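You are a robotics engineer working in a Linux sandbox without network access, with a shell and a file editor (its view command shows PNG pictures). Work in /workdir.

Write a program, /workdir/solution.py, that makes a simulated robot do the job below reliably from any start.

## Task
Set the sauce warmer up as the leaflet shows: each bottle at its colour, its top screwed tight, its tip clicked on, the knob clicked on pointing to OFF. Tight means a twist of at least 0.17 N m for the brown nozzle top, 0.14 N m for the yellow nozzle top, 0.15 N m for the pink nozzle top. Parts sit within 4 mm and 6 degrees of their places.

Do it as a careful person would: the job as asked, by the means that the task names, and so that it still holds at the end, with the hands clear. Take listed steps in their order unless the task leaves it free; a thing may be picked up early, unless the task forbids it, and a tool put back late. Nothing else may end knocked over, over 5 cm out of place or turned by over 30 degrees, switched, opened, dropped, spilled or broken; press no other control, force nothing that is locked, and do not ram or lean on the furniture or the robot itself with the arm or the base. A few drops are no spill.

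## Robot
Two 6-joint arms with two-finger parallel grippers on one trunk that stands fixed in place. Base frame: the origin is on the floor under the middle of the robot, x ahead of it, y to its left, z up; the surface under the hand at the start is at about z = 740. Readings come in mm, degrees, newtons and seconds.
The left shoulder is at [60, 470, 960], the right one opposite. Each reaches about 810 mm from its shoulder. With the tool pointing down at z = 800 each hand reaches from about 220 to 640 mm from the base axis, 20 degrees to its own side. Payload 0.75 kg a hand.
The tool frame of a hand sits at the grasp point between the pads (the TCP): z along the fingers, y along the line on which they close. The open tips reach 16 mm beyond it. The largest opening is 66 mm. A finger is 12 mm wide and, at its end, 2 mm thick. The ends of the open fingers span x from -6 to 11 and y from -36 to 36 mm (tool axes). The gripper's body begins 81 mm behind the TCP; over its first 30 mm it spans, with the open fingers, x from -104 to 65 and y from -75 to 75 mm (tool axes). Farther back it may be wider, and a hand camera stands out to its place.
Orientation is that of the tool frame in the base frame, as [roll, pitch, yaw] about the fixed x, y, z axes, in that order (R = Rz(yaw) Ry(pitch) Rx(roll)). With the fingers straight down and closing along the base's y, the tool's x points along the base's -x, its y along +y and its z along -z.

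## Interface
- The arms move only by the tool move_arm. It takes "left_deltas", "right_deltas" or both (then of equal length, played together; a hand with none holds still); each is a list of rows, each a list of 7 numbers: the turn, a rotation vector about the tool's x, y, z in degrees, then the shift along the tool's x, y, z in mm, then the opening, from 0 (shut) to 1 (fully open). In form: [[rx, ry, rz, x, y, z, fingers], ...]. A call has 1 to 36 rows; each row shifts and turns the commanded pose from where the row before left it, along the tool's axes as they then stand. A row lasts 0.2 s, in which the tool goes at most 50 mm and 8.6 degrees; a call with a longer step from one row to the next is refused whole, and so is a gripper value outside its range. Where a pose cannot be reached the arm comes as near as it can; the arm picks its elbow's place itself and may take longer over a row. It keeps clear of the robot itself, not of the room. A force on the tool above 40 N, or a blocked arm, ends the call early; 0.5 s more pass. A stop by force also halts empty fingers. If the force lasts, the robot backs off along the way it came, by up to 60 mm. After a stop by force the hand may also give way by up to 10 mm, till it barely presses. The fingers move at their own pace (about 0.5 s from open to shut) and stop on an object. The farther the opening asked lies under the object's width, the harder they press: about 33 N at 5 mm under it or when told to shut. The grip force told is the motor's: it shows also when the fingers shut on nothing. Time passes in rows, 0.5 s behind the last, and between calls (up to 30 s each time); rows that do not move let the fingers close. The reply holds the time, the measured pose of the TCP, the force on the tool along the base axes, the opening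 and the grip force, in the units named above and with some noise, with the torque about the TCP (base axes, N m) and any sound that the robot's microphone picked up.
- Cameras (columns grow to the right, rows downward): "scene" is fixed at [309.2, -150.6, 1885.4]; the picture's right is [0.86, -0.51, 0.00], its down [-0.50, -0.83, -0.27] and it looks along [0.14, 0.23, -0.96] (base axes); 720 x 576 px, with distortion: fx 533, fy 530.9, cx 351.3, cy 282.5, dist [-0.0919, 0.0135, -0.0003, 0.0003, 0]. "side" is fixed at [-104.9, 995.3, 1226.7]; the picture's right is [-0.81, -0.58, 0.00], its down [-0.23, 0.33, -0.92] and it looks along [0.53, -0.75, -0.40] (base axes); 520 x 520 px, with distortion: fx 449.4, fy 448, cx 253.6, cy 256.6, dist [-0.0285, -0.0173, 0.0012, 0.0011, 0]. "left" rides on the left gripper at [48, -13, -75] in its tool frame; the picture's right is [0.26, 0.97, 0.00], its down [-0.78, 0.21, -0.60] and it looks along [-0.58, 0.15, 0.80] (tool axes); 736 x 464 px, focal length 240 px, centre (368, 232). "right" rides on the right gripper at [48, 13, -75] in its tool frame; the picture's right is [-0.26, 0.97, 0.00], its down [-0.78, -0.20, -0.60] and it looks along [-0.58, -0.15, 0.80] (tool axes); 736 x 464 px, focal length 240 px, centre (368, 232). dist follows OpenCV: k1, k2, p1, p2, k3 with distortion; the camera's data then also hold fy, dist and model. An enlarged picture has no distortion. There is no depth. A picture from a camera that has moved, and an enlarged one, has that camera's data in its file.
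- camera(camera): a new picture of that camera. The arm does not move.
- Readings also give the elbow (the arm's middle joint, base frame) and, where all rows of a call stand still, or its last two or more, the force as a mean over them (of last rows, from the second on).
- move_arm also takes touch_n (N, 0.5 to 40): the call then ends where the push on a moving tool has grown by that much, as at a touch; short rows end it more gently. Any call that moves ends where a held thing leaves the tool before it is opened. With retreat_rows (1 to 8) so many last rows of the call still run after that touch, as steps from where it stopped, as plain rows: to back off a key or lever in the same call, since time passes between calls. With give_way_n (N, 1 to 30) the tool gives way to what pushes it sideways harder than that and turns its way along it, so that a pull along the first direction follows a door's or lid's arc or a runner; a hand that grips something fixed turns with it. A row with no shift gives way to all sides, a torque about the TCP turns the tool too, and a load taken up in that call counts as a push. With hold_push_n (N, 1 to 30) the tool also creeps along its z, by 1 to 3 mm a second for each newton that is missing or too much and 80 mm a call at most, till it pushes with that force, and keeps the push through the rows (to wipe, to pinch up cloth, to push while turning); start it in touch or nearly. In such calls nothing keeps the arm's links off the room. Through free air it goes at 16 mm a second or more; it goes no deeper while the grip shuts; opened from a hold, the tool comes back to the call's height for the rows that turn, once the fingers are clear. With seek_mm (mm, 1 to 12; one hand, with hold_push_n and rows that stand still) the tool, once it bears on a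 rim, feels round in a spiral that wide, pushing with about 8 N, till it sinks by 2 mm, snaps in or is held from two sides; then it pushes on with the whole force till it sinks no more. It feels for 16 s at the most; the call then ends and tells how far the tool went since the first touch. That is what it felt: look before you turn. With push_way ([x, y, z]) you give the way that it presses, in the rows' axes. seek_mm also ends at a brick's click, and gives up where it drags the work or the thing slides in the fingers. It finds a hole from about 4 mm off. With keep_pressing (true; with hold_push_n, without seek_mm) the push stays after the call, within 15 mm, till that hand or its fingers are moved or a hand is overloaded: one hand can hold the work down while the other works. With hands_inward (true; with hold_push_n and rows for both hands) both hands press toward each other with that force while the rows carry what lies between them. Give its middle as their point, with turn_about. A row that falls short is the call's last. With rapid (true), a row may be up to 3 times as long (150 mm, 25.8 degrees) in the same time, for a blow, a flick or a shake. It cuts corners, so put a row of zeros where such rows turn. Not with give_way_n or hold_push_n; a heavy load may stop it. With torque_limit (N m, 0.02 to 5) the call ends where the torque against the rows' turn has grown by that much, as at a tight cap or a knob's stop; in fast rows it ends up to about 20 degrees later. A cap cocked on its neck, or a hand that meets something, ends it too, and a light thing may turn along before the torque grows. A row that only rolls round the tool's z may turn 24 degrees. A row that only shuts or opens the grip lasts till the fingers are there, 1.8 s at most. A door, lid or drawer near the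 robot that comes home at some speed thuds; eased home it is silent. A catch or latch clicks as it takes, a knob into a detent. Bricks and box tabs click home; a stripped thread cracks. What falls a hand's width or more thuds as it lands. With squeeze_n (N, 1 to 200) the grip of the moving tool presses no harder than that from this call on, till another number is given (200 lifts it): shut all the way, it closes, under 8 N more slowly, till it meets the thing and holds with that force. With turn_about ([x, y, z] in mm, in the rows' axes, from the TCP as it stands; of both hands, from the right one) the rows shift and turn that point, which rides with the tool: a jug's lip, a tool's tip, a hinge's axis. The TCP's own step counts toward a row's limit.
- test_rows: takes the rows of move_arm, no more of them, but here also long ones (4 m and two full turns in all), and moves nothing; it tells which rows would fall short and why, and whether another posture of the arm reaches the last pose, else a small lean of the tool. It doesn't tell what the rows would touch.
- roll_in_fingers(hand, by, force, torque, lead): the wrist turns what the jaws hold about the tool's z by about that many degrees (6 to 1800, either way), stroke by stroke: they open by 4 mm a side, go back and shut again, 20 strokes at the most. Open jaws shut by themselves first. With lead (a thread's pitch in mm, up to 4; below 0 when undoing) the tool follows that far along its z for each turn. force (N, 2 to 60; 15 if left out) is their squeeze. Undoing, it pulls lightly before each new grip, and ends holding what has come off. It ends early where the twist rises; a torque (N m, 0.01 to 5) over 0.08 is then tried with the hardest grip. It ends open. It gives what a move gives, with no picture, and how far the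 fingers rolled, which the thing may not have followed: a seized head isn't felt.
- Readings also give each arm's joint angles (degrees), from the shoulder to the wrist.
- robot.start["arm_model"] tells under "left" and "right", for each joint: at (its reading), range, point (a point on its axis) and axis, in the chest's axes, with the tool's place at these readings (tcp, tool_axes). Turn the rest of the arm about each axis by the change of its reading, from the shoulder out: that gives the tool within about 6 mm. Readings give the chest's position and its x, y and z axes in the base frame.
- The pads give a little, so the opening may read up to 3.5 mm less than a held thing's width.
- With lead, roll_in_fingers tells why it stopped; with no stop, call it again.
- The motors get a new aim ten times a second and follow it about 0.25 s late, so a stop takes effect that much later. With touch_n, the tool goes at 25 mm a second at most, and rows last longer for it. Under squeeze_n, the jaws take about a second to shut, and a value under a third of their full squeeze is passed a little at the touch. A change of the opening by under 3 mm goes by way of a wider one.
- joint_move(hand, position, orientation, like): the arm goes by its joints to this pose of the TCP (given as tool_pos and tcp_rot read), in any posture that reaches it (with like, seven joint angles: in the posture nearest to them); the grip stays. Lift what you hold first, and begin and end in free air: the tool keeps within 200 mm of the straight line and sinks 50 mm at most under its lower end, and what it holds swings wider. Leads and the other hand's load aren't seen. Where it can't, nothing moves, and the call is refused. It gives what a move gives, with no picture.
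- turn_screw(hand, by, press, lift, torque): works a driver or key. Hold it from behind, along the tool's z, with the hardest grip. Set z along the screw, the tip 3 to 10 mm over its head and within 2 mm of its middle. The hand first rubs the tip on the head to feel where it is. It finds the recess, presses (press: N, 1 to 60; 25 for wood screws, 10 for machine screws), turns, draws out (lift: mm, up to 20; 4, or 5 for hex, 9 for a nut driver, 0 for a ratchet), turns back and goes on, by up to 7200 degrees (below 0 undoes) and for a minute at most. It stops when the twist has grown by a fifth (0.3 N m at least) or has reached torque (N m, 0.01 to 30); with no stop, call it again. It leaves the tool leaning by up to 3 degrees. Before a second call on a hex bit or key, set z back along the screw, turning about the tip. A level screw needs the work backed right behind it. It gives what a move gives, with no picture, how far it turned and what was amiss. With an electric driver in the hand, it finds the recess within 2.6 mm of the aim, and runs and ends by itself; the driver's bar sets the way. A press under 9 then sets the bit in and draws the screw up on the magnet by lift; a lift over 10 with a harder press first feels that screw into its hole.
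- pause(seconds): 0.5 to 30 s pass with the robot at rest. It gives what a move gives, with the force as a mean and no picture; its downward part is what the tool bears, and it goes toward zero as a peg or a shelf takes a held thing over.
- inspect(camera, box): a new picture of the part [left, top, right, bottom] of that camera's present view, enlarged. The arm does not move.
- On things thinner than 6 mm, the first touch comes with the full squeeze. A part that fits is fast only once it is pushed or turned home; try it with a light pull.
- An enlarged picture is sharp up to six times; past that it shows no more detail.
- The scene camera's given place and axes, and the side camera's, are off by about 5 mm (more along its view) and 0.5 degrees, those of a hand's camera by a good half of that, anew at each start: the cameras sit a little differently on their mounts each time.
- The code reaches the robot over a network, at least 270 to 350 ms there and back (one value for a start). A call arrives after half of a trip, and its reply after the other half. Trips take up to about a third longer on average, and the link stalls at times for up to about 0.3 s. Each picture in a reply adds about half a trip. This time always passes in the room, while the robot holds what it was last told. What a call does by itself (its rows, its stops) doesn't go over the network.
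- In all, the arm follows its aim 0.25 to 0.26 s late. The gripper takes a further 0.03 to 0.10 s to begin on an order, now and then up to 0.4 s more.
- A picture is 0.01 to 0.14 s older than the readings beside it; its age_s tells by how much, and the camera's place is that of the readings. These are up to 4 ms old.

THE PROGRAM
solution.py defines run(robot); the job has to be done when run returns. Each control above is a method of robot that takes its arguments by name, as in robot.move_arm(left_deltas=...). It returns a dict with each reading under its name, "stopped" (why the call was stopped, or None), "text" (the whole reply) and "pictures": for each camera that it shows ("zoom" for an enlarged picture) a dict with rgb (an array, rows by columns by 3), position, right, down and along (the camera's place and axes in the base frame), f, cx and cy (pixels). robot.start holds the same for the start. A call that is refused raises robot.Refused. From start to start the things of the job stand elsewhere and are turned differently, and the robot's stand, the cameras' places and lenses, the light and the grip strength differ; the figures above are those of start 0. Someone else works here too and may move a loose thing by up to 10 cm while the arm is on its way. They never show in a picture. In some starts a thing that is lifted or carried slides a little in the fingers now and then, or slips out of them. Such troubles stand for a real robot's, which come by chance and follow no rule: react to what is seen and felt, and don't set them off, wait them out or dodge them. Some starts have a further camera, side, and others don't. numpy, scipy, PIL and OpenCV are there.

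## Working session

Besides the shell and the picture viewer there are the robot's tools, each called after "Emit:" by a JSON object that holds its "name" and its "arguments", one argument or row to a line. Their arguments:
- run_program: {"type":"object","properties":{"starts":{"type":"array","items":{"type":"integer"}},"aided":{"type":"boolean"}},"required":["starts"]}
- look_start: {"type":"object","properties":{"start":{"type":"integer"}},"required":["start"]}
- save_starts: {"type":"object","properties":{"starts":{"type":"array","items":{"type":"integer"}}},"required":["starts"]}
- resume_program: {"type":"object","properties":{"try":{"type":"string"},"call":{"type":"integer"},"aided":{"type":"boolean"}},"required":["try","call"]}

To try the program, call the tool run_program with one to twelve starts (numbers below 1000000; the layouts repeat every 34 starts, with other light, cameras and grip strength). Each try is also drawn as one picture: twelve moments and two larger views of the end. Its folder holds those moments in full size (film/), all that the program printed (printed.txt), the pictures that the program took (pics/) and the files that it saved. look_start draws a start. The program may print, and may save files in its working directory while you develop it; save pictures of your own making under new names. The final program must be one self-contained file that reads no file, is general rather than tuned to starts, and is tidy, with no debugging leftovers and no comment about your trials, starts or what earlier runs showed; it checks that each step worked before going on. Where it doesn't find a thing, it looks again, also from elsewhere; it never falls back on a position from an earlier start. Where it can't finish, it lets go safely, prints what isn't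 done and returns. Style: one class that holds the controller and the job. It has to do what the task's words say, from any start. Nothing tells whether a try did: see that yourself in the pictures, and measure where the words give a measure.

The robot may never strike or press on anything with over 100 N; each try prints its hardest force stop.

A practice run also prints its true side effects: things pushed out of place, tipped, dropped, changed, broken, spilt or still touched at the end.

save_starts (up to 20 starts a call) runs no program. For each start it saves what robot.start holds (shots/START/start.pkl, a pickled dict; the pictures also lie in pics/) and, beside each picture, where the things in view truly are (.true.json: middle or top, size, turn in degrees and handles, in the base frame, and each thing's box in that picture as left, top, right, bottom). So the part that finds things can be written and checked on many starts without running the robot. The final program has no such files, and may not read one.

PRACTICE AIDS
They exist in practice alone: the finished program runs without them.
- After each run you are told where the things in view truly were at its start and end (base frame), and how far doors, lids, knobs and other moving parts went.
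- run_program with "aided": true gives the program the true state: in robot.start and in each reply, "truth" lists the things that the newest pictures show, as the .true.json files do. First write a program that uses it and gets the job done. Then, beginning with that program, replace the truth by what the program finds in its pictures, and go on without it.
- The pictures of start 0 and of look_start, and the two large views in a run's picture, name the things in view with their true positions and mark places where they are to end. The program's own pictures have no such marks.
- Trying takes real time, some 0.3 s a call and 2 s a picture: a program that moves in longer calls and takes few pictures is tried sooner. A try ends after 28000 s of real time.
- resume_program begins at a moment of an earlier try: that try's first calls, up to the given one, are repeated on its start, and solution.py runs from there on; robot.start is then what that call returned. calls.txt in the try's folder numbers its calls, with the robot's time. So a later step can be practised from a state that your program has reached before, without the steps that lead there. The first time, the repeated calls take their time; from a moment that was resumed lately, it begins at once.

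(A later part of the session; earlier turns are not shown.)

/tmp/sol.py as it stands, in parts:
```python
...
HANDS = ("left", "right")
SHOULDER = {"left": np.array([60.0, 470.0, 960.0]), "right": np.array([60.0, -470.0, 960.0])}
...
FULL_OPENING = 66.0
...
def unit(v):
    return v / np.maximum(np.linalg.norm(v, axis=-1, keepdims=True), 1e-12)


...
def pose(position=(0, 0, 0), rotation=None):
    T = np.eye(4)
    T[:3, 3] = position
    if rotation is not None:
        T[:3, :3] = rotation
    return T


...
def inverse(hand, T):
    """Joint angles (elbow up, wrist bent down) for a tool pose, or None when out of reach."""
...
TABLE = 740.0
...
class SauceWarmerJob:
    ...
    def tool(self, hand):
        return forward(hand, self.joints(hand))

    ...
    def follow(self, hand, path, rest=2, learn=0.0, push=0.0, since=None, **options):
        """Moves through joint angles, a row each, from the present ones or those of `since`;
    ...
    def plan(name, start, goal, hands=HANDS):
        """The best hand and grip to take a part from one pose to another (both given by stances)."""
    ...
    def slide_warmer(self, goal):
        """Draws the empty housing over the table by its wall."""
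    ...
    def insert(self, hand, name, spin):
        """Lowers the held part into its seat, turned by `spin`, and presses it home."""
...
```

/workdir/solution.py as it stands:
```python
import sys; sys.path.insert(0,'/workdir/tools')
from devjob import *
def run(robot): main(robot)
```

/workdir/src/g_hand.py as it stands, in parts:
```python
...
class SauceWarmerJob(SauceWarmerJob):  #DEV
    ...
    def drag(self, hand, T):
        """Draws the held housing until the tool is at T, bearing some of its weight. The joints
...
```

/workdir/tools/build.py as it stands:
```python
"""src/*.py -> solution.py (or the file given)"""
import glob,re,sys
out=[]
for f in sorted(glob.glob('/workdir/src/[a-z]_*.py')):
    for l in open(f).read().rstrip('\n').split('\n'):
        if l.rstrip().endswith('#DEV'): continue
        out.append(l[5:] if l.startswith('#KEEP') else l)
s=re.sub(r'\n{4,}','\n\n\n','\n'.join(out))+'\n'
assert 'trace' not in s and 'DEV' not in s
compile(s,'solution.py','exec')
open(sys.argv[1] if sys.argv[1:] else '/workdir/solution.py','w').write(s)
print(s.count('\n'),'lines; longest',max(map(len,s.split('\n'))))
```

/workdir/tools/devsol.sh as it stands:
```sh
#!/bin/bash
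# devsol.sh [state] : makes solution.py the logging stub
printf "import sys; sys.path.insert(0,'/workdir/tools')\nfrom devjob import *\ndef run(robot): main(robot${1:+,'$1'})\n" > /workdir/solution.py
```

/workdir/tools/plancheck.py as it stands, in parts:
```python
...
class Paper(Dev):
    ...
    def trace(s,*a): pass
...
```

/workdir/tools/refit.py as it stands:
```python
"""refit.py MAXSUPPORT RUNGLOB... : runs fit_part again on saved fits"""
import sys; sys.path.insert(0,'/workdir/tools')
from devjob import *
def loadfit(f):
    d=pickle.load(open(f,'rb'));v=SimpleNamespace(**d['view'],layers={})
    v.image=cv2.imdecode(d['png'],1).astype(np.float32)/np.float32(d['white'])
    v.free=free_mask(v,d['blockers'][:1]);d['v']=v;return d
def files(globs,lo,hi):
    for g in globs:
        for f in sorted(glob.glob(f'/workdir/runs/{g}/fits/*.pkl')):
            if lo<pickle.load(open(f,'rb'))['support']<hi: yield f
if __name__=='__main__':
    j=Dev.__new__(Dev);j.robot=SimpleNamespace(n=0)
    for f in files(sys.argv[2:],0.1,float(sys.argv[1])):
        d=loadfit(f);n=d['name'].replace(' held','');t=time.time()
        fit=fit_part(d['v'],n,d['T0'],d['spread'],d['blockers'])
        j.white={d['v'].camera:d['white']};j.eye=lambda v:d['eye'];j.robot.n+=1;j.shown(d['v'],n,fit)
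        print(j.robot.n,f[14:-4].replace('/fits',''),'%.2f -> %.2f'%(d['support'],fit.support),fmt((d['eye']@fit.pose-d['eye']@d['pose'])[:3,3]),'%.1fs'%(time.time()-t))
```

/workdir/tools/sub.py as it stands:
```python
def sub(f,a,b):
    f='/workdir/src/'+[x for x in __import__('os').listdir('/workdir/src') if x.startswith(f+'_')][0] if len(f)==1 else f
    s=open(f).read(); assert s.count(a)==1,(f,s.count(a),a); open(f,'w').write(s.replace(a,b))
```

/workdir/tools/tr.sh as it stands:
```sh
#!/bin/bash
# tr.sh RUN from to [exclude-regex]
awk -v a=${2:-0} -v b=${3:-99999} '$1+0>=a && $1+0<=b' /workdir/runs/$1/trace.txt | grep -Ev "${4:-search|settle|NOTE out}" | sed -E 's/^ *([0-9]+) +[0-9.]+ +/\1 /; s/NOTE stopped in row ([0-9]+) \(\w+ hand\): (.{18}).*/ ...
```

```bash
cd /workdir; tools/tr.sh 028_start8 56 68 "search|settle" | cut -c1-200; grep -m2 "NOTE" runs/028_start10/trace.txt | cut -c1-260; for s in 31 18 11; do echo == $s; tools/tr.sh 028_start$s 39 130 | grep -E "slid|STOP" | cut -c1-150; done
```

```text
56 slide <480.3 78.0 739.7 y-92.3 t0.1> <400.3 81.1 739.7 y-92.3 t0.1>
58 measure housing 0.75 0.56 <480.1 78.4 740.4 y-92.3 t0.1> [-0.21 0.39 0.74] 
61 shut 24.30 23.80 [0.24 -0.81 -0.38]
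62 STOP 5 the force on the t
68 measure housing 0.81 0.64 <479.5 78.2 739.9 y-92.3 t0.2> [-0.43 -0.08 -1.10] 
68 slide <479.5 78.2 739.9 y-92.3 t0.2> <400.3 81.1 739.7 y-92.3 t0.1>
  62  159.8    NOTE stopped in row 3 (left hand): the force on the tool passed its limit at 40 N (the readings are from after the stop); the commanded pose is now the measured one
  76  182.4    NOTE stopped in row 3 (left hand): the force on the tool passed its limit at 40 N (the readings are from after the stop); the commanded pose is now the measured one
== 31
40 slide <460.7 89.3 740.0 y-90.1 t0.2> <410.7 89.4 740.0 y-90.1 t0.2>
46 STOP 6 the force on the t
52 slide <458.9 90.4 740.1 y-89.9 t0.3> <410.7 89.4 740.0 y-90.1 t0.2>
58 STOP 5 the force on the t
64 slide <457.4 91.1 740.2 y-89.7 t0.5> <410.7 89.4 740.0 y-90.1 t0.2>
70 slid [-13.1  -6.1   0. ] <370.2 83.2 817.8 y91.7 t1.0> F [22.9 -16.4 -17.2] Mz -0.184 op 24.30
71 slid [-1.2 -2.3  0. ] <358.2 79.4 817.9 y92.1 t0.9> F [21.1 -14.1 -16.5] Mz -0.327 op 24.30
77 slide <410.5 93.4 740.2 y-87.1 t0.6> <410.7 89.4 740.0 y-90.1 t0.2>
128 slide <410.5 93.4 740.2 y-87.1 t0.6> <460.7 89.3 740.0 y-90.1 t0.2>
== 18
40 slide <472.3 106.6 740.0 y-89.3 t0.1> <451.9 136.4 740.0 y-89.3 t0.1>
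46 slid [-0.5  5.1 -0. ] <398.9 118.6 819.5 y89.1 t0.7> F [18.5 -22.0 -17.8] Mz 0.269 op 24.40
47 slid [ 1.2  1.6 -0. ] <397.3 122.0 819.6 y88.8 t0.8> F [15.4 -20.6 -18.1] Mz 0.279 op 24.40
53 slide <451.4 132.2 740.4 y-91.6 t0.1> <451.9 136.4 740.0 y-89.3 t0.1>
86 slide <451.4 132.2 740.4 y-91.6 t0.1> <472.3 106.6 740.0 y-89.3 t0.1>
93 slid [ 1.2 -1.  -0. ] <417.5 94.9 822.1 y91.3 t0.3> F [-19.9 19.6 -8.8] Mz -0.209 op 24.40
99 slide <469.2 107.8 740.4 y-88.3 t0.3> <472.3 106.6 740.0 y-89.3 t0.1>
== 11
40 slide <543.1 225.7 740.7 y-94.9 t0.1> <474.6 246.6 740.8 y-94.9 t0.1>
47 slid [-5.5 -0.1 -0. ] <425.7 239.2 820.3 y85.7 t0.8> F [21.7 -10.9 -17.7] Mz -0.099 op 24.50
48 slid [ 0.3 -0.8 -0. ] <419.9 239.9 820.3 y86.0 t0.7> F [21.8 -9.7 -17.9] Mz -0.197 op 24.50
54 slide <475.3 247.1 740.3 y-93.7 t0.4> <474.6 246.6 740.8 y-94.9 t0.1>
70 slide <475.3 247.1 740.3 y-93.7 t0.4> <543.1 225.7 740.7 y-94.9 t0.1>
77 slid [ 5.7  1.4 -0. ] <483.0 216.8 823.9 y85.6 t0.5> F [-25.2 13.4 -7.8] Mz -0.028 op 24.20
78 slid [ 1.3  1.4 -0. ] <487.3 216.8 824.5 y85.0 t0.6> F [-25.8 12.7 -8.2] Mz 0.092 op 24.20
84 slide <540.5 224.0 741.2 y-95.1 t0.7> <543.1 225.7 740.7 y-94.9 t0.1>
120 STOP 6 the held thing lef
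```

```bash
cd /workdir && cat > /tmp/e.py <<'E'
import sys; sys.path.insert(0,'/workdir/tools')
from sub import sub
sub('g','''    def drag(self, hand, T):
        """Draws the held housing until the tool is at T, bearing some of its weight. The joints
        give, so the aim goes as far beyond T as the tool falls short."""
        aim, beyond = self.tool(hand), T
        for _ in range(5):
''','''    def drag(self, hand, T, lift):
        """Draws the held housing until the tool is at T. The joints give, so the aim goes as far
        beyond T as the tool falls short; pushing outward bears down, which more lift makes up for."""
        aim, beyond = self.tool(hand), T
        lift += 4.5 + 5 * unit((T - aim)[:2, 3]) @ unit(T[:2, 3] - SHOULDER[hand][:2])
        for stage in range(5):
''')
sub('g','''            if not path or self.follow(hand, path, push=-9, since=inverse(hand, aim)):
''','''            push = -lift * np.minimum(stage + np.arange(len(path)) / 6, 1)
            if not path or self.follow(hand, path, push=push, since=inverse(hand, aim)):
''')
sub('g','''        for _ in range(5):
            self.trace("slide"''','''        for lift in (0, -3, 3, -5, 0):
            self.trace("slide"''')
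sub('g','self.drag(plan.hand, goal @ plan.take)','self.drag(plan.hand, goal @ plan.take, lift)')
sub('g','''            self.slide_warmer(goal)
''','''            if not self.slide_warmer(goal):
                raise RuntimeError("the warmer doesn't slide aside")
''')
sub('e','''        if self.reading["stopped"] or "hold_push_n" in options or "out of reach" in self.reading["text"]:
''','''        if "left the tool" in (self.reading["stopped"] or "") and hand in self.held:
            self.lose(hand)
        if self.reading["stopped"] or "out of reach" in self.reading["text"]:
''')
sub('e','''    def send(self''','''    def lose(self, hand):
        """Notes that the held part has slipped out of the fingers, and where."""
        name, grip = self.held.pop(hand)
        self.aim[hand] = None
        if name == "housing":
            self.where[name] = self.tool(hand) @ grip
        else:
            self.fallen[name] = self.tool(hand) @ grip
        self.trace("LOST", name, self.tool(hand) @ grip)  #DEV
        raise RuntimeError(f"the {name} slipped out of the {hand} hand")

    def send(self''')
sub('e','''        self.heard = ""   ''','''        self.fallen = {}                                            # part: its pose when it slipped
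        self.heard = ""   ''')
sub('h','''                name, grip = self.held.pop(hand)
                self.trace("LOST", name, self.tool(hand) @ grip)  #DEV
''','''                self.lose(hand)
''')
sub('g','''        last = self.where.get(name)
        if hand and last is not None:
            views = []
''','''        last = self.fallen.pop(name, self.where.get(name))
        if last is not None:
            last = pose([*last[:2, 3], TABLE])
            hand = hand or min(HANDS, key=lambda h: np.linalg.norm(last[:3, 3] - SHOULDER[h]))
            self.jaws[hand], views = FULL_OPENING, []
''')
sub('g','"""Looks for a part again: round its last place if a hand is there, then everywhere."""','"""Looks for a part again: round its last place, then everywhere."""')
E
python3 /tmp/e.py && python3 tools/build.py /tmp/sol.py && tools/devsol.sh
```

```text
1914 lines; longest 110
```

Emit:
{"name": "run_program", "arguments": {
  "starts": [110,112,103,105,106,108,111,115]
}}

```text
start 110: the simulator could not run this start; take another

start 112: the program ran to its end; ended at 2104 s after 848 calls; force stops 6, the hardest at 40 N; side effects: none; picture: runs/029_start112/film.png
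truly, at the start (base frame, mm): warmer housing middle [470.0, 40.0, 788.0], turned -90.0 degrees; water pan middle [536.0, 371.0, 782.0], turned -97.0 degrees; bottle plate middle [348.0, 344.0, 757.0], turned -101.0 degrees; brown squeeze bottle middle [583.0, -344.0, 814.0], turned 144.0 degrees; yellow squeeze bottle middle [529.0, -193.0, 814.0], turned 172.0 degrees; pink squeeze bottle middle [640.0, -256.0, 814.0], turned -124.0 degrees; brown nozzle top middle [317.0, -82.0, 761.0], turned -63.0 degrees; brown tip cap middle [299.0, -399.0, 749.0], turned -76.0 degrees; yellow nozzle top middle [380.0, -293.0, 761.0], turned 63.0 degrees; yellow tip cap middle [366.0, -225.0, 749.0], turned 61.0 degrees; pink nozzle top middle [396.0, -380.0, 761.0], turned 154.0 degrees; pink tip cap middle [592.0, 39.0, 749.0], turned -109.0 degrees; thermostat knob middle [376.0, -153.0, 753.0], turned -2.0 degrees; leaflet middle [726.0, 101.0, 873.0], turned -89.0 degrees
truly, at the end (base frame, mm): warmer housing middle [468.0, 35.0, 788.0], turned -93.0 degrees; water pan middle [474.0, 66.0, 802.0], turned -93.0 degrees; bottle plate middle [473.0, 65.0, 851.0], turned -93.0 degrees; brown squeeze bottle middle [476.0, 138.0, 838.0], turned -67.0 degrees; yellow squeeze bottle middle [474.0, 65.0, 838.0], turned -99.0 degrees; pink squeeze bottle middle [470.0, -7.0, 838.0], turned -123.0 degrees; brown nozzle top middle [476.0, 138.0, 921.0], turned 57.0 degrees; brown tip cap middle [476.0, 138.0, 942.0], turned -78.0 degrees; yellow nozzle top middle [474.0, 65.0, 921.0], turned -121.0 degrees; yellow tip cap middle [474.0, 65.0, 942.0], turned -18.0 degrees; pink nozzle top middle [470.0, -7.0, 921.0], turned 174.0 degrees; pink tip cap middle [538.0, 3.0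, 749.0], turned -105.0 degrees; thermostat knob middle [376.0, -153.0, 753.0], turned -2.0 degrees
Trouble: no hand can get at the pink tip or its place.
Trouble: no hand can get at the pink tip or its place.
Trouble: no hand can get at the pink tip or its place.
Trouble: no hand can get at the pink tip or its place.
Not done: the pink tip isn't fitted.
Not done: the knob isn't fitted.
fitted 10 real 2959 cpu 190

start 103: the program ran to its end; ended at 1689 s after 640 calls; force stops 0; side effects: none; picture: runs/029_start103/film.png
truly, at the start (base frame, mm): warmer housing middle [455.0, 212.0, 788.0], turned -86.0 degrees; water pan middle [540.0, 530.0, 782.0], turned -102.0 degrees; bottle plate middle [294.0, 458.0, 757.0], turned -95.0 degrees; brown squeeze bottle middle [558.0, -172.0, 814.0], turned 110.0 degrees; yellow squeeze bottle middle [495.0, -72.0, 814.0], turned -124.0 degrees; pink squeeze bottle middle [578.0, -79.0, 814.0], turned 104.0 degrees; brown nozzle top middle [408.0, -35.0, 761.0], turned -121.0 degrees; brown tip cap middle [529.0, 18.0, 749.0], turned 100.0 degrees; yellow nozzle top middle [380.0, -115.0, 761.0], turned -171.0 degrees; yellow tip cap middle [268.0, -95.0, 749.0], turned 46.0 degrees; pink nozzle top middle [399.0, -197.0, 761.0], turned 162.0 degrees; pink tip cap middle [278.0, 112.0, 749.0], turned 165.0 degrees; thermostat knob middle [343.0, 110.0, 753.0], turned -83.0 degrees; leaflet middle [724.0, 190.0, 873.0], turned -90.0 degrees
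truly, at the end (base frame, mm): warmer housing middle [455.0, 212.0, 788.0], turned -86.0 degrees; water pan middle [458.0, 244.0, 802.0], turned 94.0 degrees; bottle plate middle [458.0, 243.0, 851.0], turned -86.0 degrees; brown squeeze bottle middle [452.0, 314.0, 838.0], turned -90.0 degrees; yellow squeeze bottle middle [457.0, 244.0, 838.0], turned 158.0 degrees; pink squeeze bottle middle [462.0, 174.0, 839.0], turned -102.0 degrees; brown nozzle top middle [452.0, 314.0, 921.0], turned 56.0 degrees; brown tip cap middle [452.0, 314.0, 942.0], turned 179.0 degrees; yellow nozzle top middle [457.0, 244.0, 921.0], turned 36.0 degrees; yellow tip cap middle [457.0, 244.0, 942.0], turned 94.0 degrees; pink nozzle top middle [463.0, 173.0, 922.0], turned -46.0 degrees; pink tip cap middle [463.0, 172.0, 942.0], turned 139.0 degrees; thermostat knob middle [469.0, 94.0, 840.0], turned -86.0 degrees
Trouble: the pan doesn't sit in its place.
fitted 12 real 2523 cpu 194

start 105: the program ran to its end; ended at 1964 s after 804 calls; force stops 5, the hardest at 40 N; side effects: none; picture: runs/029_start105/film.png
truly, at the start (base frame, mm): warmer housing middle [463.0, 101.0, 788.0], turned -82.0 degrees; water pan middle [617.0, 407.0, 782.0], turned 178.0 degrees; bottle plate middle [362.0, 418.0, 757.0], turned -74.0 degrees; brown squeeze bottle middle [688.0, -290.0, 814.0], turned -179.0 degrees; yellow squeeze bottle middle [539.0, -142.0, 814.0], turned 167.0 degrees; pink squeeze bottle middle [520.0, -224.0, 814.0], turned -80.0 degrees; brown nozzle top middle [458.0, -125.0, 761.0], turned 38.0 degrees; brown tip cap middle [679.0, -162.0, 749.0], turned -157.0 degrees; yellow nozzle top middle [313.0, -207.0, 761.0], turned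 -42.0 degrees; yellow tip cap middle [553.0, -341.0, 749.0], turned -139.0 degrees; pink nozzle top middle [390.0, -360.0, 761.0], turned -85.0 degrees; pink tip cap middle [294.0, -85.0, 749.0], turned -134.0 degrees; thermostat knob middle [284.0, 92.0, 753.0], turned -134.0 degrees; leaflet middle [712.0, 81.0, 873.0], turned -91.0 degrees
truly, at the end (base frame, mm): warmer housing middle [463.0, 101.0, 788.0], turned -82.0 degrees; water pan middle [463.0, 134.0, 802.0], turned 98.0 degrees; bottle plate middle [463.0, 135.0, 851.0], turned -82.0 degrees; brown squeeze bottle middle [452.0, 206.0, 838.0], turned -42.0 degrees; yellow squeeze bottle middle [463.0, 134.0, 838.0], turned -8.0 degrees; pink squeeze bottle middle [473.0, 65.0, 838.0], turned 34.0 degrees; brown nozzle top middle [452.0, 206.0, 921.0], turned 60.0 degrees; brown tip cap middle [452.0, 206.0, 942.0], turned -89.0 degrees; yellow nozzle top middle [463.0, 134.0, 921.0], turned 76.0 degrees; yellow tip cap middle [463.0, 134.0, 942.0], turned -134.0 degrees; pink nozzle top middle [473.0, 65.0, 921.0], turned -62.0 degrees; pink tip cap middle [473.0, 65.0, 942.0], turned -81.0 degrees; thermostat knob middle [485.0, -16.0, 841.0], turned -81.0 degrees
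Trouble: the pan slipped out of the left hand.
fitted 12 real 2827 cpu 199

start 106: the simulator could not run this start; take another

start 108: the program ran to its end; ended at 655 s after 253 calls; force stops 0; side effects: none; picture: runs/029_start108/film.png
truly, at the start (base frame, mm): warmer housing middle [495.0, 105.0, 788.0], turned -86.0 degrees; water pan middle [557.0, 459.0, 782.0], turned 108.0 degrees; bottle plate middle [334.0, 323.0, 757.0], turned -93.0 degrees; brown squeeze bottle middle [639.0, -358.0, 814.0], turned 149.0 degrees; yellow squeeze bottle middle [528.0, -183.0, 814.0], turned -111.0 degrees; pink squeeze bottle middle [509.0, -287.0, 814.0], turned 41.0 degrees; brown nozzle top middle [414.0, -120.0, 761.0], turned -173.0 degrees; brown tip cap middle [607.0, -259.0, 749.0], turned 142.0 degrees; yellow nozzle top middle [431.0, -200.0, 761.0], turned 2.0 degrees; yellow tip cap middle [588.0, -152.0, 749.0], turned 177.0 degrees; pink nozzle top middle [327.0, -292.0, 761.0], turned 73.0 degrees; pink tip cap middle [274.0, 34.0, 749.0], turned -118.0 degrees; thermostat knob middle [305.0, 146.0, 753.0], turned -17.0 degrees
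truly, at the end (base frame, mm): warmer housing middle [495.0, 105.0, 788.0], turned -86.0 degrees; water pan middle [498.0, 138.0, 802.0], turned 94.0 degrees; bottle plate middle [483.0, 168.0, 851.0], turned -87.0 degrees; brown squeeze bottle middle [639.0, -358.0, 814.0], turned 149.0 degrees; yellow squeeze bottle middle [528.0, -183.0, 814.0], turned -111.0 degrees; pink squeeze bottle middle [509.0, -287.0, 814.0], turned 41.0 degrees; brown nozzle top middle [414.0, -120.0, 761.0], turned -173.0 degrees; brown tip cap middle [607.0, -259.0, 749.0], turned 142.0 degrees; yellow nozzle top middle [431.0, -200.0, 761.0], turned 2.0 degrees; yellow tip cap middle [588.0, -152.0, 749.0], turned 177.0 degrees; pink nozzle top middle [327.0, -292.0, 761.0], turned 73.0 degrees; pink tip cap middle [274.0, 34.0, 749.0], turned -118.0 degrees; thermostat knob middle [305.0, 146.0, 753.0], turned -17.0 degrees
Trouble: the plate slipped out of the left hand.
Trouble: the plate is nowhere to be seen.
Trouble: the plate is nowhere to be seen.
Trouble: the plate is nowhere to be seen.
Not done: the plate isn't fitted.
Not done: the brown bottle isn't fitted.
Not done: the yellow bottle isn't fitted.
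Not done: the pink bottle isn't fitted.
Not done: the brown top isn't fitted.
Not done: the yellow top isn't fitted.
Not done: the pink top isn't fitted.
Not done: the brown tip isn't fitted.
Not done: the yellow tip isn't fitted.
Not done: the pink tip isn't fitted.
Not done: the knob isn't fitted.
fitted 1 real 1496 cpu 176

start 111: the simulator could not run this start; take another

start 115: the simulator could not run this start; take another
```

```bash
cd /workdir; free -m | head -2; df -h /workdir | tail -1; ls -d runs/029*; for s in 110 106 111 115; do tail -2 runs/029_start$s/trace.txt 2>/dev/null | cut -c1-150; cat runs/029_start$s/printed.txt 2>/dev/null | head -5; grep -E "LOST|FAILED" runs/029_start$s/trace.txt 2>/dev/null| cut -c1-160; done; echo; tools/tr.sh 029_start112 56 130 "settle" | grep -E "slide|tip" | head -12; echo; tools/tr.sh 029_start103 39 90 | grep -E "pan|sunk|home" ; echo; grep -B3 LOST runs/029_start10[58]/trace.txt | cut -c28-190
```

```text
               total        used        free      shared  buff/cache   available
Mem:            3984         362        3133          13         719        3622
/dev/vda        252G  8.4G   73G  11% /
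runs/029_start103
runs/029_start105
runs/029_start106
runs/029_start108
runs/029_start110
runs/029_start111
runs/029_start112
runs/029_start115
 159  402.7 held pan 0.76 0.39 [-0.17 -0.07 -0.09] [-0.24 -0.29 0.05] 2.80
 159  402.7 sunk 9.0 off [ 0.2 -1.2] <442.1 109.0 895.9 y84.8 t11.4> F [-4.5 3.9 -1.3] Mz -0.021 op 2.80 27.90
  38   74.9 search yellow top 0.65 <493.6 -123.8 740.0 y0.0 t0.0>
  38   74.9 search brown top 0.48 <326.0 -17.1 740.0 y0.0 t0.0>
 161  367.7 shut 50.70 27.00 [-1.3 -0.2 -2.4]
 163  370.0 held pink bottle 0.81 0.98 [-1.5 0.2 -0.6] [0.05 0.03 -0.01] 50.70
  38   77.2 search yellow top 0.62 <550.7 -152.4 740.0 y0.0 t0.0>
  38   77.2 search brown top 0.59 <474.5 -43.8 740.0 y0.0 t0.0>

56 slide <469.5 35.2 740.1 y-90.6 t0.1> <409.5 35.9 740.0 y-90.6 t0.1>
70 slide <407.7 42.7 742.3 y-86.4 t1.3> <409.5 35.9 740.0 y-90.6 t0.1>
70 aside pink tip 11.27 left <-2.6 4.5 23.7 y120.0 t32.0> <516.9 640.0 740.0 y135.0 t0.0>
72 measure pink tip 0.03 1.00 <592.8 32.5 739.9 y0.0 t0.0> [-0.22 0.47 -0.09] 
76 search pink tip 0.69 <524.3 -2.0 740.0 y0.0 t0.0>
76 aside pink tip inf
76 slide <407.7 42.7 742.3 y-86.4 t1.3> <469.5 35.2 740.1 y-90.6 t0.1>
92 slide <465.8 32.4 741.4 y-93.8 t0.7> <469.5 35.2 740.1 y-90.6 t0.1>

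40 plan pan 4.78 left True <2.0 45.8 82.7 y180.0 t0.0> <462.0 242.2 760.3 y-86.2 t0.0>
42 measure pan 0.67 0.55 <546.5 525.4 742.2 y77.7 t0.2> [0.3 -0.7 2.2] 
47 held pan 0.72 0.41 [0.00 0.61 0.23] [-2.7 -0.1 -0.3] 2.40
49 held pan 0.68 0.41 [0.01 0.36 1.10] [1.01 -0.08 0.12] 2.40
56 held pan 0.66 0.41 [0.00 0.17 -0.05] [0.01 0.01 0.01] 2.40
56 sunk 2.7 off [-1.3  0.6] <506.7 244.7 903.2 y93.8 t2.4> F [-2.0 1.4 0.5] Mz -0.009 op 2.40
58 held pan 0.68 0.42 [0.01 0.38 0.47] [0.46 0.19 0.21] 2.40
58 sunk 6.5 off [1.4 0.2] <509.2 244.1 899.6 y93.8 t2.1> F [4.3 -1.9 -4.1] Mz -0.034 op 2.40
59 home [2.6 0.6 0.1] <508.8 245.4 844.6 y93.9 t1.0> F [2.0 -1.5 8.5] Mz 0.001 op 2.40
65 measure pan 0.75 0.57 <458.8 242.1 761.3 y-86.0 t3.4> [-3.2 -0.1 1.0] 
65 seated pan [-1.26 0.21 0.95] 4.36 0.16
67 measure pan 0.73 0.68 <460.0 243.7 762.5 y-86.1 t2.7> [-2.0 1.5 2.2] 
67 seated pan [-0.4 1.6 2.2] 4.56 0.11
69 measure pan 0.74 0.79 <460.7 239.3 762.6 y-86.2 t1.4> [-1.3 -2.9 2.3] 
69 seated pan [-0.6 -2.6 2.3] 4.34 0.02
70 measure pan 0.79 0.79 <460.7 239.0 763.1 y-86.2 t1.4> [-1.3 -3.2 -3.2] 
70 FAILED check_seated:135 < place:150 < assemble:257 < work:290 the pan doesn't sit in its place
75 plan pan 6.19 left True <2.0 -45.8 82.7 y180.0 t0.0> <462.0 242.1 760.5 y-86.2 t0.0>
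77 measure pan 0.84 0.59 <460.4 243.9 762.7 y-86.3 t1.2> [-0.3 4.9 -0.4] 
83 held pan 0.62 0.48 [-0.7 -0.5 1.6] [2.2 0.1 -0.1] 2.40
85 held pan 0.82 0.45 [-0.73 -0.78 -0.18] [0.40 0.11 0.13] 2.40
88 held pan 0.83 0.42 [0.00 -0.12 0.01] [0.08 0.03 0.10] 2.40
88 sunk 4.5 off [-3.1  2. ] <416.1 239.0 903.2 y94.0 t1.6> F [-6.6 3.9 -2.1] Mz 0.037 op 2.40
89 home [-0.6  1.5  1.5] <416.2 240.1 847.1 y93.8 t2.9> F [3.8 -1.9 16.2] Mz -0.002 op 2.40

-  52  106.4 shut 2.70 28.00 [-1.10 0.32 0.90]
-  54  108.7 held pan 0.68 0.45 [0.01 0.47 -1.31] [-2.9 -0.4 -0.2] 2.70
-  55  112.8    NOTE stopped in row 9 (left hand): the held thing left the tool; the commanded pose is now the measured one
:  55  112.8 LOST pan <591.2 404.5 908.1 y-2.0 t2.8>

-  70  163.7 shut 15.60 33.20 [0.69 0.53 -0.55]
-  72  165.9 held plate 0.79 0.40 [0.45 -0.14 0.25] [0.18 -0.17 0.02] 15.60
-  73  171.7    NOTE stopped in row 17 (left hand): the held thing left the tool; the commanded pose is now the measured one
:  73  171.7 LOST plate <492.6 135.6 868.3 y94.0 t0.2>
```

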